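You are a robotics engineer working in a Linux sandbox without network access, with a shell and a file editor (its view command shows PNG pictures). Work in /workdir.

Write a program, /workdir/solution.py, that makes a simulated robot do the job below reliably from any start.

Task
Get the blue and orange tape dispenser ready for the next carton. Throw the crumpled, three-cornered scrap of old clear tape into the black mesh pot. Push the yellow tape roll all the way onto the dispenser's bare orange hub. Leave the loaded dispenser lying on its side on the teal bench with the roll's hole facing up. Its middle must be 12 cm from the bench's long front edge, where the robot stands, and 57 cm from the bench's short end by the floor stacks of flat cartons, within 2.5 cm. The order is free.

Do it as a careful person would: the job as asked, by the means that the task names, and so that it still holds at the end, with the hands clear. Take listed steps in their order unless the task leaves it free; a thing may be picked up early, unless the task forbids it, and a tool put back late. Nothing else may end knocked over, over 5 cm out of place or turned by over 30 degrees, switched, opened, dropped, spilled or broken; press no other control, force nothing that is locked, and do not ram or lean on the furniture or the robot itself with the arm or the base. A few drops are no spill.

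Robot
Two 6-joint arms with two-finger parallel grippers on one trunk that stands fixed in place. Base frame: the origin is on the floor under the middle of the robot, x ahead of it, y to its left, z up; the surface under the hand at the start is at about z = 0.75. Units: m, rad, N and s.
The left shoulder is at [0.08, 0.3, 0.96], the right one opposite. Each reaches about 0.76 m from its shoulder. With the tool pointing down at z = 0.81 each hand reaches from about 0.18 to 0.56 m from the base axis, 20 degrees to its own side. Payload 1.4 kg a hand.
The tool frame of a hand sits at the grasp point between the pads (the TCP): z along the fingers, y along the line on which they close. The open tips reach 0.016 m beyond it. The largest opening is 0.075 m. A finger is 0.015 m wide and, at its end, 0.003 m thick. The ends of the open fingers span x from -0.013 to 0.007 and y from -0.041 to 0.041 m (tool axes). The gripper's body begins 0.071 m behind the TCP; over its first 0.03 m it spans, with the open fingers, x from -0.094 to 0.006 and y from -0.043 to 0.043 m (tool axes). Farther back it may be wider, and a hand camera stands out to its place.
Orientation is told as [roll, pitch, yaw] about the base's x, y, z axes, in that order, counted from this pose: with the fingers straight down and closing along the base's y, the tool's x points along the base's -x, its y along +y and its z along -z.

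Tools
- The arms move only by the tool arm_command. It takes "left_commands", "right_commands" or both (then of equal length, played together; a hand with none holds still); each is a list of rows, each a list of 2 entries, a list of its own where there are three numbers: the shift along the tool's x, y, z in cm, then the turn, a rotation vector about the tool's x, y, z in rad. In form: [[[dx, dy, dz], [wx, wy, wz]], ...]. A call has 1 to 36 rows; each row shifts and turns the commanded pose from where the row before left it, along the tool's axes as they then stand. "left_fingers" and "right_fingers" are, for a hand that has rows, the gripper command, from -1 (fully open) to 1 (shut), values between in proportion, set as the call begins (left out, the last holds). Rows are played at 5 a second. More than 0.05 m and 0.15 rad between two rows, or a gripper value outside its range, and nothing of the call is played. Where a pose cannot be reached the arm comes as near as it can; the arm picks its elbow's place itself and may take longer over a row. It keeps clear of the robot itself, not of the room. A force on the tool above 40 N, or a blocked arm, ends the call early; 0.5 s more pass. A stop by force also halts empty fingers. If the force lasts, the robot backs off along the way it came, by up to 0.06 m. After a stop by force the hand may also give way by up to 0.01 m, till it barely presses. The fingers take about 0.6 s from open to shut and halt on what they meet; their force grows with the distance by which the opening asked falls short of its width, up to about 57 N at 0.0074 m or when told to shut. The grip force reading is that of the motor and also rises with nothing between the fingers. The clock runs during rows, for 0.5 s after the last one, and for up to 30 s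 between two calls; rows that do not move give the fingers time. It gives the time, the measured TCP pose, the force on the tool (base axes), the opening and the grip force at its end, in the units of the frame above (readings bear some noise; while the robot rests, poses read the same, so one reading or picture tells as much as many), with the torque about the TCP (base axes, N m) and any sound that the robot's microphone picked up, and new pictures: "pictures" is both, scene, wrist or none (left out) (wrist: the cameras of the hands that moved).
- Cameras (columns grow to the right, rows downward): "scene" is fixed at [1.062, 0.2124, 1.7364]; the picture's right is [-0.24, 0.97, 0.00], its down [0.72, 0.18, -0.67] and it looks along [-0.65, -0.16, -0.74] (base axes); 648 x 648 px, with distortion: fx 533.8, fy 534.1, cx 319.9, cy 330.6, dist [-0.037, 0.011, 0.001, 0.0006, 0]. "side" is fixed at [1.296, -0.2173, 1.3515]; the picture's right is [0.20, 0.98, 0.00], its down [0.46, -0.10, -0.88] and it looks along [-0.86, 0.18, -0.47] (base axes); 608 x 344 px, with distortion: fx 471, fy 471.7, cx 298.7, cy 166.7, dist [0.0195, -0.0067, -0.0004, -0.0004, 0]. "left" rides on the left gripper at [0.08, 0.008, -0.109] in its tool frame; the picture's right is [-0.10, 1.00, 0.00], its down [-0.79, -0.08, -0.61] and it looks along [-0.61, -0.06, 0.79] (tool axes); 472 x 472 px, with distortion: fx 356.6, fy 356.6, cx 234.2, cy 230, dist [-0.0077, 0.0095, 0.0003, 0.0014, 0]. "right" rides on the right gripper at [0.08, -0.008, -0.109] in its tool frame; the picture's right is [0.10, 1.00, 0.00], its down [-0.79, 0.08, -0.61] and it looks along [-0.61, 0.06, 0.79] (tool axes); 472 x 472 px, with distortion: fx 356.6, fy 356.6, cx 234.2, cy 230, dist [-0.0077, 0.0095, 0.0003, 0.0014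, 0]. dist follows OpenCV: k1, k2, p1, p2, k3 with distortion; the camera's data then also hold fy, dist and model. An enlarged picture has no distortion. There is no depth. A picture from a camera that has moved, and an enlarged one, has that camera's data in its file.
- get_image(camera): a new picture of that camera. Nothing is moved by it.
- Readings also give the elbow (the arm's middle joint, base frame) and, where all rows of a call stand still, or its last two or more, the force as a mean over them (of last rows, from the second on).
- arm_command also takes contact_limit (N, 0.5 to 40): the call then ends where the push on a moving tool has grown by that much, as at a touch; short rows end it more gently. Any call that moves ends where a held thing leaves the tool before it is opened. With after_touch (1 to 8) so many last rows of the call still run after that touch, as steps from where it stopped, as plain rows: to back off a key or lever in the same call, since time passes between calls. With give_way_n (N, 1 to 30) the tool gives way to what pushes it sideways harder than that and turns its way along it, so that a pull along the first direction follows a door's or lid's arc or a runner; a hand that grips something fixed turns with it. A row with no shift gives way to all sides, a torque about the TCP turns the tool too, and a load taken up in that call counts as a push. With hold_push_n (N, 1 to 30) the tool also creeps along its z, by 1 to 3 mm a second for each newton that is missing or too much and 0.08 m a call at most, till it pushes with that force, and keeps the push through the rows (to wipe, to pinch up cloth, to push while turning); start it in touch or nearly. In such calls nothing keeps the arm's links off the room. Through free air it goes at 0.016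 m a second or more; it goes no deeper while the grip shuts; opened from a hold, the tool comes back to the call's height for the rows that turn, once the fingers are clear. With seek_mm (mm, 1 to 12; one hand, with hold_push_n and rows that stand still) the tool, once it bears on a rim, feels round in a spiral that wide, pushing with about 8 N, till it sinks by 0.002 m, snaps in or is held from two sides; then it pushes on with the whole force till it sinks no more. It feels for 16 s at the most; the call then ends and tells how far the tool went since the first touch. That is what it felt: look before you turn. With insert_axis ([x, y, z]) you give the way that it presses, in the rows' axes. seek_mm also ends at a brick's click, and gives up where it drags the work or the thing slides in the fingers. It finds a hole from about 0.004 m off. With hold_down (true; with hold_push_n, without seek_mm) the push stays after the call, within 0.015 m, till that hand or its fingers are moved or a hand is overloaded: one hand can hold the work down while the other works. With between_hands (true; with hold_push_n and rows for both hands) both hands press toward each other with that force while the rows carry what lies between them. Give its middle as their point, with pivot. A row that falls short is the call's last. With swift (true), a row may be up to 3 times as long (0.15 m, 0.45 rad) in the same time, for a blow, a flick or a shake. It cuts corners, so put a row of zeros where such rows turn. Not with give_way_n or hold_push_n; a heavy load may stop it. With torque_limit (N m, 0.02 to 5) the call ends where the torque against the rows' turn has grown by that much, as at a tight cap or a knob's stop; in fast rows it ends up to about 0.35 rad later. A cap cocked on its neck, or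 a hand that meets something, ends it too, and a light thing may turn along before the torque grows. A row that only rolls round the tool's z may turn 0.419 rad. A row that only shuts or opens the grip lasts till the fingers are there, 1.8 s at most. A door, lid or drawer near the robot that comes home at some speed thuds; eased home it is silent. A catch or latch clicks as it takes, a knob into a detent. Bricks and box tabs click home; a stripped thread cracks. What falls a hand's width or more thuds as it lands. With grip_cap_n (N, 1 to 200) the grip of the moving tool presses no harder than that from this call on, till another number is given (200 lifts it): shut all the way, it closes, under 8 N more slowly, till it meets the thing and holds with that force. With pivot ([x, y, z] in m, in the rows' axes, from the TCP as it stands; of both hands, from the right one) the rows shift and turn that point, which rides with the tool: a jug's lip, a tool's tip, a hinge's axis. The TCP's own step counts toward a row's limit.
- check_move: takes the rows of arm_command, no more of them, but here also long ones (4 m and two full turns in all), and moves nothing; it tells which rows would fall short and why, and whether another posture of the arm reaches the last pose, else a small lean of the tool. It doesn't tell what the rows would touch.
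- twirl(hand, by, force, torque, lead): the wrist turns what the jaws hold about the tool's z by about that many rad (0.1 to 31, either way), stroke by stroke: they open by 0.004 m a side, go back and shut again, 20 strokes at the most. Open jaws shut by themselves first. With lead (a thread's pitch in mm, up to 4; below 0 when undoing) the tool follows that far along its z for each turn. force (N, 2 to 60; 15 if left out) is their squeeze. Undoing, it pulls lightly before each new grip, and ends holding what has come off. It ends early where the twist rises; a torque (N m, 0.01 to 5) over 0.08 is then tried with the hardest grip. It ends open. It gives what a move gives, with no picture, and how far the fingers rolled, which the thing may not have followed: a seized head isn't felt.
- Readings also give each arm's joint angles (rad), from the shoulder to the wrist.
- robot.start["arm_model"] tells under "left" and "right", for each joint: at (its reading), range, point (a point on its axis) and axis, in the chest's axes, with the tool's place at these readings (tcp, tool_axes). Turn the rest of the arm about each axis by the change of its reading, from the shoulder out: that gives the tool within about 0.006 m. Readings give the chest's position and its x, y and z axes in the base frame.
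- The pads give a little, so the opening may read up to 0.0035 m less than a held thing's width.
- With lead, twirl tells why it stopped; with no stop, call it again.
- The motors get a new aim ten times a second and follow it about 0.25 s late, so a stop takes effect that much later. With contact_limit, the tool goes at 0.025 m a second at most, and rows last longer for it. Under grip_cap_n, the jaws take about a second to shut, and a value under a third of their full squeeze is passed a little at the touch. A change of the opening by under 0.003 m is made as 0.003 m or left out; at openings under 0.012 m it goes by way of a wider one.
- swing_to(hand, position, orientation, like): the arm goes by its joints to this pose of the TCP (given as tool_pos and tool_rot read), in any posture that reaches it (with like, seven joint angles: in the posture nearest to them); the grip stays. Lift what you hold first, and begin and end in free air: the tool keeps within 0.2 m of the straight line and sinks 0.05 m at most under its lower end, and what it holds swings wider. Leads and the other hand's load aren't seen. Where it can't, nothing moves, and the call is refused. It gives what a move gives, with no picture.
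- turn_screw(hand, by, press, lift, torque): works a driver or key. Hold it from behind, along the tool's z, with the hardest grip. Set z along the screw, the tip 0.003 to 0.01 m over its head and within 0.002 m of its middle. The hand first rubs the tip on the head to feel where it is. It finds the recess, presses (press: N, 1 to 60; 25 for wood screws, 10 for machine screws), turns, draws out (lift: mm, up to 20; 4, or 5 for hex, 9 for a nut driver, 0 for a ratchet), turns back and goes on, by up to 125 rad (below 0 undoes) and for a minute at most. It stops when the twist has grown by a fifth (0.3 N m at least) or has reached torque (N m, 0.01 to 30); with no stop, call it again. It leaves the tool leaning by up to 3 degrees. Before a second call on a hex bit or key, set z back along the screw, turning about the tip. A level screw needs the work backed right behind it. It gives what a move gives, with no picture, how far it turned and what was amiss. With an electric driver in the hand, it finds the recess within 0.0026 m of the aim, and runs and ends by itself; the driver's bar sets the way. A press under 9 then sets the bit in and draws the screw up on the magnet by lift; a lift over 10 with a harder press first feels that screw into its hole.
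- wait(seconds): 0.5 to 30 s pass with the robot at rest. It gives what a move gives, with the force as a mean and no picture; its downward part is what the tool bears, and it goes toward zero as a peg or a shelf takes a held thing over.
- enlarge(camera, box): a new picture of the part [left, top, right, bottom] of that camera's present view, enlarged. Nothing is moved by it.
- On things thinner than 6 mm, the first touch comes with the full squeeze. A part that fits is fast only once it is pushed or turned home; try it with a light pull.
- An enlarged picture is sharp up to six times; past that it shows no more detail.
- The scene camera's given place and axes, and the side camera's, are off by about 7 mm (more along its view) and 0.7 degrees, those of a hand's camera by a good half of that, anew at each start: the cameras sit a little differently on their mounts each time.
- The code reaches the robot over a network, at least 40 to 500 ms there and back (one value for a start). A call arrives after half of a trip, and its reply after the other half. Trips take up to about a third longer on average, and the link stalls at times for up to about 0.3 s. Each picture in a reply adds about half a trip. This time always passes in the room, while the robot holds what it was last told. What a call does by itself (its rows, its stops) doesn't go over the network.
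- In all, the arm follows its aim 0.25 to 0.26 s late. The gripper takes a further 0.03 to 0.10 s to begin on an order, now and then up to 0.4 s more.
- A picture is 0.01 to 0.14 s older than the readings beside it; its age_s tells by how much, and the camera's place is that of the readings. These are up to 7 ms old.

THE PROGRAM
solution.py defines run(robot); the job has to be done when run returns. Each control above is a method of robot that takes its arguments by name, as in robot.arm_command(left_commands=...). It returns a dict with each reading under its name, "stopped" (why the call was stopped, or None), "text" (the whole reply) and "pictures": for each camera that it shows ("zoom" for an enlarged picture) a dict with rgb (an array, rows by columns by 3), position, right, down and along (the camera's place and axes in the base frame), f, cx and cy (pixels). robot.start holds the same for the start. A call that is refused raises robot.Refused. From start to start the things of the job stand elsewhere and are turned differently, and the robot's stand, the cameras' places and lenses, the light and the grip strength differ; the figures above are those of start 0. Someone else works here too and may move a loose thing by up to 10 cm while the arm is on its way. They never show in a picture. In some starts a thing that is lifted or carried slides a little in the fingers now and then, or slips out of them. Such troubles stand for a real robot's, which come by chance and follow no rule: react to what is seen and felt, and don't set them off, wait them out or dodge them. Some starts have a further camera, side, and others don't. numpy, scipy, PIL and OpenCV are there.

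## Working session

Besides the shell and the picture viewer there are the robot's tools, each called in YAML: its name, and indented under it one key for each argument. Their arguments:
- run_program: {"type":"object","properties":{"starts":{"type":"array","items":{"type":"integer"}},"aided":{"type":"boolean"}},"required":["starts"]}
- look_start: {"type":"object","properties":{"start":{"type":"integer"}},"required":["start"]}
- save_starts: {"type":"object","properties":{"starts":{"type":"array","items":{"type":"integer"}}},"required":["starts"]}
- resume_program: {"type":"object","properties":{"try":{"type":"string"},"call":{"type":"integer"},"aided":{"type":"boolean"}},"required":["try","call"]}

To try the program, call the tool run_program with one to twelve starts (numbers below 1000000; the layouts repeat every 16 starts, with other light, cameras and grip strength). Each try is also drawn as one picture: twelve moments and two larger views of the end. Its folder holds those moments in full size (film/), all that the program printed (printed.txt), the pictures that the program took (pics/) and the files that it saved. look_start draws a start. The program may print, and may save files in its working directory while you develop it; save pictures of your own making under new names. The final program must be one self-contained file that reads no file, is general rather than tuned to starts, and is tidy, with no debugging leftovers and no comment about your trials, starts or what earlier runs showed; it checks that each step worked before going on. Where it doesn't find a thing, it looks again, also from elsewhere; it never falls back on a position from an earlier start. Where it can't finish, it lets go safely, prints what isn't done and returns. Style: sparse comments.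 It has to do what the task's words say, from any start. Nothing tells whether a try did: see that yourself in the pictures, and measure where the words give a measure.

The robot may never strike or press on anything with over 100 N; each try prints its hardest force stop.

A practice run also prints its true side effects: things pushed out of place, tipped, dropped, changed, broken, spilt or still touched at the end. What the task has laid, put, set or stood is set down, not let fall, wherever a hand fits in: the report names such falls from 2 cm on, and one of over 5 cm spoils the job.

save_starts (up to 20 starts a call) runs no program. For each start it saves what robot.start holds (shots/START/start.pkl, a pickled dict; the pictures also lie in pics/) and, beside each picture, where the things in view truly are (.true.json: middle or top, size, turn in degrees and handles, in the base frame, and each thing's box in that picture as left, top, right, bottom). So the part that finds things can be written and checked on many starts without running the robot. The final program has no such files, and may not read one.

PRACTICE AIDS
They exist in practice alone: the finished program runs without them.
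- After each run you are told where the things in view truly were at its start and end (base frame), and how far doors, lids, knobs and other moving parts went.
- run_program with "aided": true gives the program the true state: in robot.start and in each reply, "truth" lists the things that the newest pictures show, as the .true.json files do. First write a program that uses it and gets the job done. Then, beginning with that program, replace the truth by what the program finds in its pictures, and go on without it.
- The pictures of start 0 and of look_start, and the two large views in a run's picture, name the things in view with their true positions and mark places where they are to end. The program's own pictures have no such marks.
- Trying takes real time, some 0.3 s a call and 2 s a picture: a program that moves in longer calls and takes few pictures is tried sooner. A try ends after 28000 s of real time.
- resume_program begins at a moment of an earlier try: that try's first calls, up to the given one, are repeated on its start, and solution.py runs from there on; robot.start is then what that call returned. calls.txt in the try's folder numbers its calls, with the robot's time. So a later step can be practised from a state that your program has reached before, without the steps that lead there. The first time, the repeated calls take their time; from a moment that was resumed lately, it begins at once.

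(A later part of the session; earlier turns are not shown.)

```bash
cd /workdir; cat build.sh; cat dev/p1.py
```

```text
#!/bin/bash
cd /workdir
if [ "$1" = final ]; then cat dev/p1.py dev/p2.py dev/p3.py | grep -v '#DBG$' > solution.py; else cat dev/p1.py dev/p2.py dev/p3.py > solution.py; [ -n "$1" ] && echo "$1" >> solution.py; fi
python -m py_compile solution.py && wc solution.py
"""Bins the tape scrap, sets the dispenser on its place and pushes the new roll onto the hub."""
from collections import Counter, namedtuple
from contextlib import contextmanager
from copy import copy
from functools import cache
from itertools import product

import cv2
import numpy as np
from scipy import ndimage as ndi, optimize
from scipy.spatial.transform import Rotation
import pickle, traceback  #DBG
np.set_printoptions(precision=4, suppress=True, linewidth=170)  #DBG
LOG = []  #DBG
import builtins, sys  #DBG
def print(*a):  #DBG
    if __name__ == '__main__' and sys.argv[0] != '' and 'robot_link' not in ' '.join(f.filename for f in traceback.extract_stack()): return builtins.print(*a)  #DBG
    with open('dbg.txt', 'a') as f: builtins.print(*a, file=f)  #DBG
    if not str(a[0]).startswith((' ', 'survey')): builtins.print(*[str(x)[:130] for x in a])  #DBG

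UP = np.array([0.0, 0.0, 1.0])
FLAT = np.array([1.0, 1.0, 0.0])
DOWNWARD = np.diag([-1.0, 1.0, -1.0])
STILL = [[0, 0, 0], [0, 0, 0]]
CAMERA = np.array([0.08, 0.0, -0.109])
BENCH, BENCH_DEPTH, TRAVEL, TIP = 0.75, 0.355, 0.915, 0.016
BEAM = np.array([0.17, 0.86])    # front and top of the beam that carries the arms

FROM_FRONT, FROM_END = 0.12, 0.57
END_MARGIN = 0.008    # the bench's end is taken to lie this far beyond the last teal

# Circles of a round thing: radius, height over its top, channel, +1 if brighter inside, which arc shows.
ROLL = ((0.0495, 0, 'light', 1, 'all'), (0.0409, 0, 'yellow', -1, 'all'),
        (0.0495, -0.048, 'yellow', 1, 'near'), (0.038, -0.048, 'red', -1, 'far'))
HUB = ((0.036, 0, 'red', 1, 'all'), (0.0324, 0, 'red', -1, 'all'),
       (0.031, -0.0428, 'red', -1, 'far'), (0.0426, -0.0433, 'red', 1, 'near'))
HUB_IN_BORE = ((0.036, 0, 'orange', 1, 'all'), (0.0324, 0, 'red', -1, 'all'), (0.031, -0.0428, 'orange', -1, 'far'))
ROLL_HEIGHT, HUB_HEIGHT, HOVER = 0.048, 0.0438, 0.026
SEATED = 0.0113    # of the roll's top over the hub's, once it has snapped home
ROLL_TOP, HUB_TOP, POT_TOP = BENCH + ROLL_HEIGHT, BENCH + HUB_HEIGHT, BENCH + 0.098

# The scrap's outline, its point along x.
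SCRAP = 0.001 * np.array([(-40, 19), (-12, 13), (12, 7), (40, 3), (40, -5), (13, -10), (-20, -18), (-39, -20)])
SCRAP_OPENING = 0.042

# The dispenser in its own axes, from the top of the hub: blue tops, bare places beside them, footprint discs.
PLATE = 0.001 * np.array([(x, y, 15) for x, y in (
    (-46, 38), (-53, 28), (-60, 32), (-57, 17), (-69, 23), (-59, 4), (-68, 9), (-77, 14),
    (-59, -9), (-70, -4), (-84, 4), (-58, -24), (-70, -17), (-91, -6), (-62, -35), (-73, -31))])
BRAKE = 0.001 * np.array([(x, y, 8) for x, y in ((51, 19), (42, 34), (32, 44), (20, 49), (4, 52), (-13, 54), (-30, 50))])
BESIDE = 0.001 * np.array([(x, y, 15) for x, y in (
    (56, -1), (54, -17), (45, -35), (28, -49), (7, -56), (-17, -53), (-44, -45),
    (-60, -54), (-84, -51), (-99, -27), (-111, -9), (-95, 17), (-74, 39))])
FOOTPRINT = 0.001 * np.array([(0, 2, 55), (-68, -10, 34), (-52, 22, 27)])
MIDDLE = np.array([-0.027, 0.002, 0.0])
BARE_SIDE = np.radians(-58)

# A fingertip's outline as the hand's camera sees it, in the tool's axes, from its inner face.
FINGER = 0.001 * np.array([(6.5, 7.5, -11), (6.5, 1.5, 15), (6.5, 0, 15), (-5.5, 0, 15), (-25.5, 0, -11)])

# A pinch on a ring's wall: its mean radius, the opening before, how deep the tips go, the weight borne.
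Pinch = namedtuple('Pinch', 'model radius opening depth weight')
ON_HUB = Pinch(HUB, 0.034, 0.03, 0.022, 2.2)
ON_ROLL = Pinch(ROLL, 0.0435, 0.04, 0.017, 1.3)
ON_BOTH = Pinch(ROLL, 0.041, 0.044, 0.028, 3.5)


class Retry(Exception):
    """A step went wrong, so the bench has to be looked over again."""


class NoWay(Retry):
    """A step cannot be begun as things lie."""


@contextmanager
def carrying_on():
    """Reports a step that goes wrong and goes on after it."""
    try:
        yield
    except Retry as trouble:
        print(trouble)


# Geometry

def norm(v):
    return float(np.linalg.norm(v))


def unit(v):
    return np.asarray(v, float) / np.linalg.norm(v)


def turn(w):
    return cv2.Rodrigues(np.asarray(w, float))[0]


def rotvec(R):
    return Rotation.from_matrix(R).as_rotvec()


def swing(a, b):
    """Least rotation that takes direction a to direction b."""
    w = np.cross(a, b)
    return turn(w * np.arctan2(norm(w), a @ b) / max(norm(w), 1e-12))


def slant(a, b=UP):
    return float(np.degrees(np.arccos(np.clip(a @ b, -1, 1))))


def heading(a):
    return np.array([np.cos(a), np.sin(a), 0.0])


def bearing(v):
    return float(np.arctan2(v[1], v[0]))


def wrap(a):
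    return (a + np.pi) % (2 * np.pi) - np.pi


def at_height(p, z):
    return np.array([p[0], p[1], z])


def tool_axes(yaw, lean=0.0):
    """Fingers down, leaning by `lean` toward the heading `yaw`, with the camera behind them."""
    return turn(yaw * UP) @ turn([0, -lean, 0]) @ DOWNWARD


def circle(c, n, r, h, a):
    u = unit(np.cross(np.cross(n, [0.8, 0.6, 0]), n))
    return c + h * n + r * (np.cos(a)[:, None] * u + np.sin(a)[:, None] * np.cross(n, u))


def ring_pose(held, R, bottom, n=UP):
    """The hand's pose, near the axes R, that puts the underside of the ring that it holds there, with the axis n."""
    R = swing(R @ held[1], n) @ R
    return bottom + ROLL_HEIGHT * n - R @ held[0], R


def hand_points(opening):
    """Points on the fingers, the gripper's body and the camera, in the tool's axes."""
    fingers = [(0.006 - s * (0.012 + 0.088 * d), side * (opening / 2 + 0.003 + 0.025 * d), TIP - 0.078 * d)
               for d, s, side in product(np.linspace(0, 1, 7), np.linspace(0, 1, 5), (-1, 1))]
    body = product(np.linspace(-0.094, 0.006, 5), np.linspace(-0.045, 0.045, 5), [-0.071])
    camera = product((0.03, 0.065, 0.105), (-0.03, 0, 0.03), (-0.085, -0.135))
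    return np.array([*fingers, *body, *camera])


def clearance(points, posts):
    """Least distance of points from upright cylinders (x, y, radius, top)."""
    posts, points = np.reshape(posts, (-1, 1, 4)), np.reshape(points, (-1, 3))
    aside = np.linalg.norm(points[:, :2] - posts[..., :2], axis=-1) - posts[..., 2]
    return float(np.maximum(aside, points[:, 2] - posts[..., 3]).min(initial=1.0))


def off_beam(points):
    return float((points[:, ::2] - BEAM).max(1).min())


def dispenser_posts(hub, yaw):
    return [(*(hub + turn(yaw * UP) @ [x, y, 0])[:2], r, HUB_TOP + 0.015) for x, y, r in FOOTPRINT]


def gap(posts, others):
    """Least level distance between two sets of cylinders."""
    return min(clearance([x, y, -1], others) - r for x, y, r, _ in posts)


# Seeing

class View:
    """A picture with its camera."""

    def __init__(self, pic):
        self.rgb = np.asarray(pic['rgb'])
        self.size = np.array(self.rgb.shape[1::-1])
        self.pos = np.array(pic['position'], float)
        self.R = Rotation.from_matrix(np.array([pic['right'], pic['down'], pic['along']]).T).as_matrix()
        self.f = np.array([pic['f'], pic.get('fy', pic['f'])], float)
        self.c = np.array([pic['cx'], pic['cy']], float)
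        self.dist = np.array(pic.get('dist', np.zeros(5)), float)
        self.channels = {}

    def correct(self, R, about, shift=0.0):
        self.pos = about + R @ (self.pos - about) + shift
        self.R = R @ self.R
        return self

    def pixel(self, P):
        q = (np.asarray(P) - self.pos) @ self.R
        depth = np.maximum(q[..., 2], 1e-3)
        x, y = q[..., 0] / depth, q[..., 1] / depth
        k1, k2, p1, p2, k3 = self.dist
        r2 = np.minimum(x * x + y * y, 1.5)
        g = 1 + r2 * (k1 + r2 * (k2 + r2 * k3))
        return np.stack([x * g + 2 * p1 * x * y + p2 * (r2 + 2 * x * x),
                         y * g + p1 * (r2 + 2 * y * y) + 2 * p2 * x * y], -1) * self.f + self.c

    def inside(self, uv, margin=3):
        return ((uv >= margin) & (uv <= self.size - 1 - margin)).all(-1)

    def grain(self, P):
        """Metres per pixel at P."""
        return norm(P - self.pos) / self.f[0]

    def steepness(self, P):
        return unit(self.pos - P)[2]

    def onto(self, P, z):
        """Where the line of sight through P meets the height z."""
        return self.pos + (P - self.pos) * (z - self.pos[2]) / (P[2] - self.pos[2])

    def channel(self, name):
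        if name not in self.channels:
            mix = {'red': (1, 0, 0), 'yellow': (0.5, 0.5, -1), 'light': (0.5, 0.5, 0), 'orange': (1, -1, 0)}[name]
            self.channels[name] = np.float32(self.rgb) @ np.float32(mix)
        return self.channels[name]

    def sample(self, P, res):
        """The colours at a grid of points `res` apart, and where they are valid."""
        uv = np.float32(self.pixel(P))
        fine = res / self.grain(P.mean((0, 1)))
        rgb = cv2.GaussianBlur(self.rgb, (0, 0), 0.4 * fine) if fine > 1.5 else self.rgb
        im = cv2.remap(rgb, uv[..., 0], uv[..., 1], cv2.INTER_LINEAR, borderMode=cv2.BORDER_REPLICATE)
        return np.float32(im), self.inside(uv, 1)

    def plan(self, around, half, res, z):
        """The picture laid onto a level plane (rows along x, columns along y), where it is valid, and its points."""
        x, y = (around[i] + np.arange(-h, h, res) for i, h in enumerate(np.broadcast_to(half, 2)))
        P = np.stack(np.broadcast_arrays(x[:, None], y, z), -1)
        return *self.sample(P, res), P


def tealness(im):
    cold = im[..., 1:].min(-1)
    return (cold - im[..., 0]) / (cold + 15)


def respond(im, res, *rings):
    """Weighted sum of the picture's means over rings (inner radius, outer radius, weight) about each pixel."""
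    m = int(max(outer for _, outer, _ in rings) / res) + 1
    d, kernel = np.hypot(*np.mgrid[-m:m + 1, -m:m + 1]), 0
    for inner, outer, weight in rings:
        ring = np.clip(d - inner / res + 0.5, 0, 1) * np.clip(outer / res - d + 0.5, 0, 1)
        kernel += weight * ring / ring.sum()
    return cv2.filter2D(np.float32(im), -1, np.float32(kernel), borderType=cv2.BORDER_CONSTANT)


def peak(score, P):
    i = np.unravel_index(score.argmax(), score.shape)
    return float(score[i]), P[i]


def camera_shift(view, p, R, opening):
    """By how much a hand's camera sits off its given place, from the outline of the fingertips."""
    light = ndi.gaussian_filter(np.log(view.rgb[..., 1] + 15.0), 1)
    corners = np.array([p + (FINGER + [0, opening / 2, 0]) * [1, side, 1] @ R.T for side in (-1, 1)])
    points = np.linspace(corners[:, :-1], corners[:, 1:], 9)
    out = np.diff(view.pixel(corners), axis=1)[..., ::-1] * [1, -1]
    out *= -np.sign(out[:, 1:2, 1:]) / np.linalg.norm(out, axis=-1, keepdims=True)
    shift = np.zeros(3)
    for step, n, width in ((0.0013, 10, 3), (0.0003, 5, 1.5)):
        shifts = shift + step * np.array(list(product(range(-n, n + 1), repeat=3)))
        uv = view.pixel(points - shifts[:, None, None, None])
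        outer, inner = (ndi.map_coordinates(light, [q[..., 1], q[..., 0]], order=1) for q in (uv + width * out, uv - width * out))
        score, shift = peak(np.clip(outer - inner, -0.1, 0.5).mean((1, 2, 3)), shifts)
    return shift * (score > 0.25)


def ring_edges(view, model, c, n, reach, hidden):
    """Edge points within `reach` pixels of the model's circles."""
    a = np.linspace(0, 2 * np.pi, 120, endpoint=False)
    s = np.arange(-reach - 1.5, reach + 1.51, 0.5)
    found = []
    for r, h, channel, sign, arc in model:
        P = circle(c, n, r, h, a)
        out, ray, uv = (P - c - h * n) / r, view.pos - P, view.pixel(P)
        ok = view.inside(uv)
        if arc == 'near':
            ok &= (ray * out).sum(1) > 0.05 * np.linalg.norm(ray, axis=1)
        if arc == 'far':
            ok &= np.linalg.norm(P - ray * (h / (ray @ n))[:, None] - c, axis=1) < r - 0.002
        if hidden:
            ok &= ~hidden(view, P)
        if not ok.any():
            continue
        along = view.pixel(circle(c, n, r, h, a + 0.01)) - uv
        along /= np.linalg.norm(along, axis=1)[:, None] + 1e-9
        across = along[:, ::-1] * [1, -1]
        across *= np.sign((across * (view.pixel(P + 0.001 * out) - uv)).sum(1))[:, None]
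        uv, along, across = uv[ok], along[ok], across[ok]
        q = uv[:, None, None] + s[:, None, None] * across[:, None, None] + np.arange(-1, 2)[:, None] * along[:, None, None]
        profile = ndi.map_coordinates(view.channel(channel), [q[..., 1], q[..., 0]], order=1, mode='nearest').mean(2)
        g = -2 * sign * ndi.gaussian_filter1d(profile, 1.5, axis=1, order=1, mode='nearest')
        crest = (g[:, 1:-1] >= g[:, :-2]) & (g[:, 1:-1] >= g[:, 2:])
        merit = crest * np.sqrt(np.maximum(g[:, 1:-1], 0)) * np.exp(-0.5 * (s[1:-1] / reach) ** 2)
        i, j = merit.argmax(1) + 1, np.arange(len(uv))
        g0, g1, g2 = g[j, i - 1], g[j, i], g[j, i + 1]
        off = s[i] + 0.5 * np.clip(0.5 * (g0 - g2) / np.minimum(g0 - 2 * g1 + g2, -1e-6), -1, 1)
        weight = np.clip((g1 - 2) / 8, 0, 1) * (merit.max(1) > 0)
        found.append((r, h, a[ok], uv + off[:, None] * across, across, weight))
    return found


class Ring:
    """Middle of the top (c) and axis (n) of a round thing, fitted to the edges in a view.

    The first `free` of x, y, z and the two tilts are fitted; `seen` is the share of the top's rims that was found.
    """

    def __init__(self, view, model, c, n=UP, slack=0.005, free=5, hidden=None):
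        self.c, self.n, self.seen = np.array(c, float), unit(n), 0.0
        first = float(np.clip(slack / view.grain(self.c), 2, 24))
        for step, reach in enumerate(np.r_[first, np.geomspace(first, 2, 5), 2]):
            edges = ring_edges(view, model, self.c, self.n, reach, hidden)
            if not edges:
                return
            weight = np.concatenate([e[-1] for e in edges])
            x = optimize.least_squares(
                lambda x: np.r_[weight * self.misses(view, edges, *self.moved(x)), 20 * x[:3], x[3:]],
                np.zeros(free if step else min(free, 3)), loss='cauchy', f_scale=reach / 5, x_scale='jac', max_nfev=12).x
            self.c, self.n = self.moved(x)
        good = (np.abs(self.misses(view, edges, self.c, self.n)) < 0.8) & (weight > 0.25)
        on_top = np.concatenate([np.full(len(e[2]), e[1] == 0) for e in edges])
        self.seen = (good & on_top).sum() / 240
        self.edges = edges  #DBG

    def moved(self, x):
        x = np.r_[x, np.zeros(5 - len(x))]
        return self.c + x[:3], unit(self.n + x[3:] @ circle(0, self.n, 1, 0, np.array([0, np.pi / 2])))

    @staticmethod
    def misses(view, edges, c, n):
        return np.concatenate([((view.pixel(circle(c, n, r, h, a)) - uv) * across).sum(1) for r, h, a, uv, across, _ in edges])

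    @property
    def bottom(self):
        return self.c - ROLL_HEIGHT * self.n

    def hides(self, view, P):
        """Which points this ring, as the roll, hides from the camera."""
        ray = view.pos - P
        t = (np.linspace(-ROLL_HEIGHT, 0, 9)[:, None] - (P - self.c) @ self.n) / (ray @ self.n)
        r = np.linalg.norm(np.cross(P + np.maximum(t, 0)[..., None] * ray - self.c, self.n), axis=-1)
        return (r.max(0) > 0.0375) & (r.min(0) < 0.051)


def tint(im, model):
    """How much the pixels have of the colour of the roll or of the hub."""
    r, g, b = np.moveaxis(im, -1, 0)
    if model is ROLL:
        return np.clip(np.minimum(r, g) - b, 0, None) * (g > 0.7 * r)
    return r * np.clip((r - np.maximum(g, b)) / (r + 20) / 0.3, 0, 1)


def ring_place(view, model, around, half, scales, n=UP):
    """Contrast and place of the likeliest rim with the axis n, in about the plane through `around`."""
    res, upright = 0.001, swing(n, UP)
    im, valid, P = copy(view).correct(upright, around).plan(around, half, res, around[2])
    colour, places = tint(im, model) * valid, []
    for scale in scales:
        outer, inner = model[0][0] * scale, model[1][0] * scale
        rings = (inner, outer, 1), (outer + res, outer + 4 * res, -0.4), (inner - 4 * res, inner - res, -0.4)
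        contrast, c = peak(respond(colour, res, *rings), P)
        places.append((contrast, view.pos + (around + (c - around) @ upright - view.pos) / scale))
    return max(places, key=lambda place: place[0])


def find_ring(view, model, around, half, scales=(0.92, 0.96, 1, 1.04, 1.08), n=UP):
    contrast, c = ring_place(view, model, around, half, scales, n)
    ring = Ring(view, model, c, n) if contrast > 25 else None
    if ring: print('     ring', 'roll' if model is ROLL else 'hub', round(contrast), ring.c, ring.n.round(3), round(ring.seen, 2))  #DBG
    return ring if ring and ring.seen > 0.45 else None


def find_roll(view, around, half):
    """The roll, whether it lies, leans or stands on its rim."""
    rings = [find_ring(view, ROLL, at_height(around, ROLL_TOP), half, (1, 1.05, 1.1))]
    if not rings[0] or rings[0].seen < 0.7:
        im, valid, P = view.plan(around, half, 0.002, ROLL_TOP)
        yellow, middle = peak(respond(np.clip(tint(im, ROLL) - 40, 0, 40) * valid, 0.002, (0, 0.055, 1)), P)
        axes = [turn(tilt * heading(2 * np.pi * k / n)) @ UP
                for tilt, n in ((0.25, 6), (0.5, 12), (0.75, 16), (1.1, 20), (np.pi / 2, 24)) for k in range(n)]
        axes = [n for n in axes if yellow > 3 and n @ unit(view.pos - middle) > 0.25]
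        axes.sort(key=lambda n: -ring_place(view, ROLL, middle + 0.024 * n, 0.085, [1], n)[0])
        rings += [find_ring(view, ROLL, middle + 0.024 * n, 0.085, n=n) for n in axes[:6]]
    return max(filter(None, rings), key=lambda ring: ring.seen, default=None)


def on_hub(view, roll):
    """Whether the roll sits level and low over something orange."""
    im, _, _ = view.plan(roll.c, 0.026, 0.002, roll.c[2])
    orange = (im[..., 0] > 1.5 * im[..., 1:].max(-1)).mean()
    return orange > 0.15 and slant(roll.n) < 8 and roll.c[2] < HUB_TOP + 0.04


def find_pot(view, around, half):
    """Score and middle of the pot's mouth: a colourless floor amid the teal, and a dark rim over it."""
    res = 0.002
    im, valid, _ = view.plan(around, half, res, BENCH + 0.005)
    grey = np.clip((0.45 - np.ptp(im, axis=-1) / (im.max(-1) + 25)) / 0.2, 0, 1) * valid
    teal = np.clip((tealness(im) - 0.15) / 0.2, 0, 1) * valid
    floor = respond(grey, res, (0, 0.036, 1)) * respond(teal, res, (0.044, 0.054, 1))
    im, valid, P = view.plan(around, half, res, POT_TOP - 0.003)
    blue = np.log(im[..., 2] + 20)
    dark = np.clip((ndi.grey_closing(blue, (9, 9)) - blue) / 0.35, 0, 1) * valid
    rim = respond(dark, res, (0.0365, 0.0405, 1), (0.026, 0.032, -0.5), (0.045, 0.051, -0.5))
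    score, c = peak(ndi.maximum_filter(floor, 5) * (0.2 + np.clip(rim, 0, None)), P)
    return score, at_height(c, POT_TOP)


def pot_paleness(view, pot):
    """How pale the lower part of the pot looks, on a grid of 2 mm that faces the camera."""
    res, middle = 0.002, at_height(pot, (POT_TOP + BENCH) / 2)
    axes = circle(0, unit(view.pos - middle), 1, 0, np.array([0, np.pi / 2]))
    im, valid = view.sample(middle + res * np.stack(np.mgrid[-40:41, -40:41], -1) @ axes, res)
    a = np.linspace(0, 2 * np.pi, 24)
    outline = np.vstack([circle(middle, UP, 0.034, h, a) for h in (-0.046, -0.02)])
    inside = np.zeros(valid.shape, np.uint8)
    cv2.fillConvexPoly(inside, cv2.convexHull(np.int32(((outline - middle) @ axes.T)[:, ::-1] / res + 40.5)), 1)
    return ndi.gaussian_filter(im.min(-1), 1) / np.median(im[..., 1]) * inside * valid


def filled(pale, empty):
    """Whether the pot looks paler inside than it did when empty."""
    gain = pale - ndi.grey_dilation(empty, (5, 5))
    print('     in pot', (gain > 0.08).sum())  #DBG
    return (gain > 0.08).sum() > 35


def find_scrap(view, around, half, res, allowed):
    """Score, middle and heading of the point of the likeliest pale three-cornered outline on the teal."""
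    im, valid, P = view.plan(around, half, res, BENCH + 0.005)
    r, g, b = np.moveaxis(im, -1, 0)
    teal = (tealness(im) > 0.3) & valid
    if teal.mean() < 0.02:
        return 0.0, None, 0.0
    pale = r * np.clip((b - r) / 10 + 0.5, 0, 1) * np.clip((0.4 - (b - g) / (b + 20)) / 0.1, 0, 1) / np.median(g[teal])
    gain = max(0.002, 0.7 * view.grain(at_height(around, BENCH))) / res / 0.06
    dx, dy = (gain * ndi.gaussian_filter(pale, 0.0017 / res, order=order) for order in ((1, 0), (0, 1)))
    pad, rises = int(0.06 / res), []
    for a in np.arange(16) * np.pi / 8:
        rise = np.cos(a) * dx + np.sin(a) * dy - 0.5 * np.abs(np.sin(a) * dx - np.cos(a) * dy)
        loose = ndi.maximum_filter(np.clip(rise, 0, 1), 2 * round(0.002 / res) + 1)
        rises.append(np.pad(np.float32(valid * (0.85 * loose + 0.15 * np.clip(rise / 2, 0, 1))), pad))
    fill = np.pad(np.float32((pale > 0.3) & (tealness(im) < 0.5) & valid), pad)
    ground = np.pad(np.float32(teal), pad)
    sides = [(p, q - p, int(norm(q - p) / 0.006) + 1) for p, q in zip(SCRAP, np.roll(SCRAP, -1, 0))]
    points = np.array([p + side * (k + 0.5) / n for p, side, n in sides for k in range(n)])
    inward = np.array([bearing(side) - np.pi / 2 for _, side, n in sides for _ in range(n)])
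    inner = (0.55 * points - [0.004, 0])[::3]
    outer = (points - 0.009 * np.c_[np.cos(inward), np.sin(inward)])[::3]

    def mean(layers, offsets, a):
        offsets = np.round(offsets @ turn(a * UP)[:2, :2].T / res).astype(int) + pad
        return sum(layer[i:i + r.shape[0], j:j + r.shape[1]] for layer, (i, j) in zip(layers, offsets)) / len(offsets)

    places, where = [], allowed(P)
    for a in np.radians(np.arange(0, 360, 6)):
        edge = mean([rises[k] for k in np.round((inward + a) / (np.pi / 8)).astype(int) % 16], points, a)
        colour = (0.4 + 0.6 * mean([fill] * len(inner), inner, a)) * (0.4 + 0.6 * mean([ground] * len(outer), outer, a))
        places.append((*peak(edge * colour * where, P), a))
    return max(places, key=lambda place: place[0])


def dispenser_yaw(view, hub):
    """Score and turn of the dispenser about its hub, from its blue plate and brake."""
    r, g, b = np.moveaxis(np.float32(view.rgb), -1, 0)
    blue = np.clip(((b - g) / (b + 20) - 0.22) / 0.12, 0, 1) * (r > 0.25 * g)
    yaws = np.radians(np.arange(0, 360, 2.0))

    def share(points):
        uv = view.pixel(hub + np.array([points @ turn(a * UP).T for a in yaws]))
        return ndi.map_coordinates(blue, [uv[..., 1], uv[..., 0]], order=1).mean(1)

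    return peak(ndi.gaussian_filter1d(0.6 * share(PLATE) + 0.4 * share(BRAKE) - 0.5 * share(BESIDE), 1.5, mode='wrap'), yaws)


def border(teal, beyond, P, res, length):
    """Points of the outermost straight edge at which the teal begins, down the rows; None if it is too short."""
    first, columns = teal.argmax(0), np.nonzero(teal.any(0))[0]
    at = columns[(first[columns] > 6) & beyond[first[columns] - 6, columns]]
    best, on = length / res, None
    for slope in np.arange(-0.08, 0.081, 0.005) if len(at) else ():
        offsets = first[at] - slope * at
        tried = np.arange(offsets.min(), offsets.max() + 1)[:, None]
        near = np.abs(offsets - tried) < 0.003 / res
        merit = near.sum(1) - 3 * (first[columns] - slope * columns < tried - 0.007 / res).sum(1)
        if merit.max() > best:
            best, on = merit.max(), at[near[merit.argmax()]]
    return None if on is None else (P[first[on], on] + P[first[on] - 1, on]) / 2


def bench_edges(view):
    """Points on the bench's front edge and on its right-hand end."""
    res = 0.002
    im, valid, P = view.plan((0.3, -0.2), (0.25, 0.65), res, BENCH)
    depth = (im[..., 1:].min(-1) - im[..., 0]) * valid
    teal = ndi.binary_opening(depth > 0.4 * np.median(np.append(depth[depth > 35], 80)), np.ones((3, 3)))
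    labels, _ = ndi.label(teal)
    teal &= (np.bincount(labels.ravel()) > 0.001 / res ** 2)[labels]
    steel = (im[..., 2] > im[..., 1]) & (im[..., 1] > 1.03 * im[..., 0])
    return border(teal, valid, P, res, 0.1), border(teal.T, (valid & ~steel).T, P.transpose(1, 0, 2), res, 0.06)


class Eye:
    """A fixed camera."""

    def __init__(self, robot, name):
        self.robot, self.name = robot, name
        self.tilt, self.shift = np.eye(3), np.zeros(3)
        self.whole = View(robot.get_image(camera=name)['pictures'][name])

    def zoom(self, around, half):
        uv = self.whole.pixel(around + np.array(list(product((-1, 1), repeat=3))) * half)
        low = np.clip(uv.min(0), 0, self.whole.size - 20)
        high = np.clip(uv.max(0), low + 20, self.whole.size)
        reply = self.robot.enlarge(camera=self.name, box=[int(v) for v in (*low, *high)])
        LOG.append(reply)  #DBG
        view = View(reply['pictures']['zoom'])
        return view.correct(self.tilt, view.pos, self.shift)

    def adjust(self, tilt, shift):
        self.tilt, self.shift = tilt, shift
        self.whole.correct(tilt, self.whole.pos, shift)
```

```bash
cd /workdir; cat dev/p2.py
```

```text
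# Moving

class Arm:
    """One arm: kinematics, moves that allow for the soft joints and their friction, and its camera."""
    JOINTS = [0, 1, 3, 4, 5, 6]
    PLAY = np.array([3.0, 11.0, 7.0, 5.5, 4.0, 4.0]) * 1e-3     # rad lost to friction
    GIVE = 1 / np.array([80.0, 80.0, 80.0, 10.0, 10.0, 10.0])   # rad per N m

    def __init__(self, robot, side):
        self.robot, self.side = robot, side
        model, chest = robot.start['arm_model'][side], np.array(robot.start['chest position'])
        self.q0, self.limits = np.array(model['at'])[self.JOINTS], np.array(model['range'])[self.JOINTS]
        self.limits[2, 0] = max(self.limits[2, 0], 0.5)
        self.points = np.array(model['point'])[self.JOINTS] + chest
        self.axes = np.array([unit(a) for a in np.array(model['axis'])[self.JOINTS]])
        self.base, self.outward = self.points[0], np.sign(self.points[0, 1])
        self.home = self.base * FLAT + [0.16, 0.19 * self.outward, 0.96]
        self.p0 = np.array(model['tcp']) + chest
        self.R0 = Rotation.from_matrix(np.array(model['tool_axes']).T).as_matrix()
        self.offset = np.zeros(6)         # of the joints from their readings
        self.lag = np.zeros(6)            # by how much the joints trail their command
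        self.load = (0.0, np.zeros(3))    # the weight borne, and where in the tool's axes
        self.mount = np.zeros(3)          # of the camera from its given place
        self.holding = False
        self.adrift = False               # whether the commanded pose is known only roughly
        self.heard_snap = False
        self.shunned = []                 # poses at which a step went wrong
        self.read(robot.start)
        self.mount = self.R.T @ camera_shift(self.view(), self.p, self.R, self.opening)

    def forward(self, q):
        R, t, axes, points = np.eye(3), np.zeros(3), [], []
        for axis, point, angle in zip(self.axes, self.points, q - self.q0):
            axes.append(R @ axis)
            points.append(R @ point + t)
            step = turn(axis * angle)
            t, R = t + R @ (point - step @ point), R @ step
        p = R @ self.p0 + t
        return p, R @ self.R0, np.vstack([np.cross(axes, p - np.array(points)).T, np.transpose(axes)])

    def solve(self, p, R, q=None, margin=0.03):
        """Joint angles for a pose, or None."""
        if q is None:
            azimuth = bearing(p - 0.2 * R[:, 2] - self.base)
            roll = wrap(bearing(np.cross(R[:, 1], UP)) - azimuth)
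            q = self.q0 + [azimuth * self.axes[0, 2], 0, 0, 0, 0, roll * self.axes[5, 2]]
        for _ in range(20):
            at, axes, J = self.forward(q)
            miss = np.r_[p - at, rotvec(R @ axes.T)]
            if np.abs(miss).max() < 2e-5:
                return q if self.room(q) > margin else None
            d = np.linalg.solve(J.T @ J + 1e-5 * np.eye(6), J.T @ miss)
            q = np.clip(q + d * min(1, 0.6 / np.abs(d).max()), self.limits[:, 0] - 0.2, self.limits[:, 1] + 0.2)
        return None

    def room(self, q):
        return min((q - self.offset - self.limits[:, 0]).min(), (self.limits[:, 1] - q + self.offset).min())

    def read(self, reply):
        self.reply, self.opening = reply, reply[self.side + '_opening']
        self.p_read = np.array(reply[self.side + '_tool_pos'])
        self.R_read = Rotation.from_euler('xyz', reply[self.side + '_tool_rot']).as_matrix() @ DOWNWARD
        rounded = np.array(reply[self.side + '_joint angles'])[self.JOINTS]
        exact = self.solve(self.p_read, self.R_read, rounded, -1)
        self.q = (rounded if exact is None else exact) + self.offset
        self.p, self.R, _ = self.forward(self.q)

    def calibrate(self, sightings):
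        """Fits the offsets to sightings of level rings: (joint readings, middle and axis in the tool's axes, true middle)."""
        def misses(offset):
            parts = [offset / 0.035]
            for q, c, n, place in sightings:
                p, R, _ = self.forward(q + offset)
                parts += [(p + R @ c - place) / 0.004, (R @ n)[:2] / 0.008]
            return np.concatenate(parts)

        self.offset = optimize.least_squares(misses, np.zeros(6), loss='soft_l1', f_scale=2).x
        self.read(self.reply)
        print('  calibrated', self.side, len(sightings), np.degrees(self.offset).round(1), 'mount', (1000 * self.mount).round(1), 'worst', np.abs(misses(self.offset)[6:]).max(initial=0).round(1))  #DBG

    def call(self, rows, opening=None, **options):
        """Plays rows; tells why they ended early, if they did."""
        if opening is not None:
            options[self.side + '_fingers'] = float(np.clip(1 - opening / 0.0375, -1, 1))
        reply = self.robot.arm_command(**{self.side + '_commands': rows}, **options)
        self.read(reply)
        LOG.append(reply)  #DBG
        short = next((line for line in reply['text'].splitlines() if 'out of reach' in line), None)
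        self.adrift |= bool(short)
        self.heard_snap |= 'snap' in str(reply.get('heard'))
        return reply['stopped'] or short

    def grip(self, opening, rows=4, **options):
        aim = self.q + self.lag
        stopped = self.call([STILL] * rows, opening, **options)
        self.lag = self.sag(self.q) if stopped else aim - self.q
        self.holding = opening == 0
        print('   grip', self.side, self.reply['time'], opening, '->', self.opening, self.reply[self.side + '_gripper_force'], self.p, stopped or '')  #DBG

    def trace(self, poses, speed):
        """Joint angles, a row apart, along straight lines through the poses."""
        path, p0, R0 = [self.q], self.p, self.R
        for p, R in poses:
            end = self.solve(p, R)
            if end is None:
                raise Retry(f'the {self.side} hand cannot reach {np.round(p, 3)}')
            w = rotvec(R0.T @ R)
            n = int(np.ceil(max(norm(p - p0) / (0.2 * speed), norm(w) / min(0.14, 1.2 * speed), 1e-6)))
            steps = np.r_[0.45, np.ones(n - 1), 0.45] if n > 1 else np.ones(1)
            shares = np.cumsum(steps) / steps.sum()
            leg = [path[-1]]
            for s in shares:
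                q = self.solve(p0 + s * (p - p0), R0 @ turn(s * w), leg[-1], 0.0)
                if q is None or np.abs(q - leg[-1]).max() > 0.5:
                    leg = np.linspace(path[-1], end, max(n, int(np.abs(end - path[-1]).max() / 0.12)) + 2)
                    break
                leg.append(q)
            path.extend(leg[1:])
            p0, R0 = p, R
        return path

    def sag(self, q, force=np.zeros(3)):
        """The lead that the joints need to bear the load and to exert a force at the fingertips."""
        _, R, J = self.forward(q)
        weight, arm = self.load[0] * UP, R @ self.load[1]
        return self.GIVE * (J.T @ np.r_[weight + force, np.cross(arm, weight) + np.cross(TIP * R[:, 2], force)])

    def unload(self):
        self.load = (0.0, np.zeros(3))

    def move(self, *poses, speed=0.17, opening=None, look=False):
        """Goes through the poses (position, axes)."""
        path = self.trace(poses, speed)
        play, aims = np.clip(self.lag - self.sag(self.q), -2 * self.PLAY, 2 * self.PLAY), []
        for before, q in zip(path, path[1:]):
            play = np.clip(play + 6 * (q - before), np.minimum(play, -self.PLAY), np.maximum(play, self.PLAY))
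            if np.abs(q - before).max() > 0.03:
                play = np.clip(play, -self.PLAY, self.PLAY)
            aims.append(q + play + self.sag(q))
        self.follow(aims, opening, look)
        if self.adrift and poses[-1][0][2] >= TRAVEL:
            self.lag, self.adrift = aims[-1] - path[-1], False
        print('   move', self.side, self.reply['time'], self.p, 'miss', (1000 * (self.p - poses[-1][0])).round(1), np.degrees(rotvec(self.R @ poses[-1][1].T)).round(1), 'f', self.reply[self.side + '_ft_force'], 'op', self.opening)  #DBG

    def push(self, force, rows=6):
        """Leans on what the fingertips touch, with a force that grows evenly."""
        lead = self.sag(self.q, force)
        self.follow(self.q + np.linspace(self.lag, lead, rows + 1)[1:], None, False)
        print('   push', self.side, self.reply['time'], self.p, 'f', self.reply[self.side + '_ft_force'])  #DBG

    def follow(self, aims, opening, look):
        rows, stopped = [], None
        p0, R0, _ = self.forward(self.q + self.lag - self.offset)
        for q in aims:
            p, R, _ = self.forward(q - self.offset)
            w = rotvec(R0.T @ R)
            n = int(max(norm(p - p0) / 0.048, norm(w) / 0.147)) + 1
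            rows += [[(100 * (R0 @ turn(w * k / n)).T @ (p - p0) / n).tolist(), (w / n).tolist()] for k in range(n)]
            p0, R0 = p, R
        while rows and not stopped:
            now, rows = rows[:36], rows[36:]
            stopped = self.call(now, opening, pictures='wrist' if look and not rows else 'none')
        if stopped and 'left the tool' in stopped:
            self.unload()
        self.lag = self.sag(self.q) if stopped else aims[-1] - self.q
        if stopped:
            raise Retry(f'the {self.side} hand was stopped: {stopped}')

    def over(self, p, R):
        """The pose at travelling height over p, drawn toward the shoulder as far as the reach requires, or None."""
        high = at_height(p, max(p[2], TRAVEL))
        for back in (0, 0.02, 0.04, 0.07, -0.03):
            q = high + back * unit((self.base - p) * FLAT)
            if self.solve(q, R) is not None:
                return q, R
        return None

    def travel(self, p, R, **options):
        """Goes to a pose by way of the travelling height."""
        way = [self.over(*pose) for pose in ((self.p, self.R), (p, R)) if pose[0][2] < TRAVEL - 0.01]
        self.move(*filter(None, way), (p, R), **options)

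    @property
    def parked(self):
        return norm(self.p - self.home) < 0.02

    def park(self):
        for _ in range(3):
            if not self.parked:
                with carrying_on():
                    self.travel(self.home, tool_axes(0.87 * self.outward), speed=0.23)

    def view(self):
        pic = (self.reply.get('pictures') or {}).get(self.side)
        view = View(pic or self.robot.get_image(camera=self.side)['pictures'][self.side])
        return view.correct(self.R @ self.R_read.T, self.p_read, self.p - self.p_read + self.R @ self.mount)

    def strain(self, poses, opening, posts):
        """A cost for poses near the joints' limits, near things or near a failure; infinite where they won't do."""
        hand, cost = hand_points(opening), 0.0
        for p, R in poses:
            points = p + hand @ R.T
            free = min(clearance(points, posts), points[hand[:, 2] < -0.03, 2].min() - BENCH, off_beam(points))
            q = self.solve(p, R, margin=0.1) if free > 0.004 else None
            if q is None:
                return np.inf
            p_read, R_read, _ = self.forward(q - self.offset)
            if off_beam(p_read + hand @ R_read.T) < 0.006:
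                return np.inf
            cost = max(cost, 100 * max(0, 0.025 - free) + 3 * max(0, 0.45 - self.room(q)) + 0.15 * abs(q[5]))
        return cost + 0.6 * sum(any(norm(p - at) < 0.05 and norm(R - axes) < 0.25 for p, R in poses)
                                for at, axes in self.shunned)


def cheapest(options, what):
    """Of options (cost, further cost as a function, choice), the choice with the least sum."""
    best, choice = np.inf, None
    for cost, further, option in sorted(options, key=lambda o: o[0]):
        if cost >= best:
            break
        cost += further(*option)
        if cost < best:
            best, choice = cost, option
    if choice is None:
        raise NoWay(f'there is no clear way to {what}')
    what == 'the pot' or print('  plan', what, round(best, 2), [o.side if isinstance(o, Arm) else np.round(np.float64(o), 3).tolist() for o in choice if np.size(o) < 6], [round(np.degrees(bearing(np.cross(o[:, 1], UP)))) for o in choice if np.size(o) == 9], [(round(slant(-o[:, 2])), round(o[2, 1], 2)) for o in choice if np.size(o) == 9])  #DBG
    return choice
```

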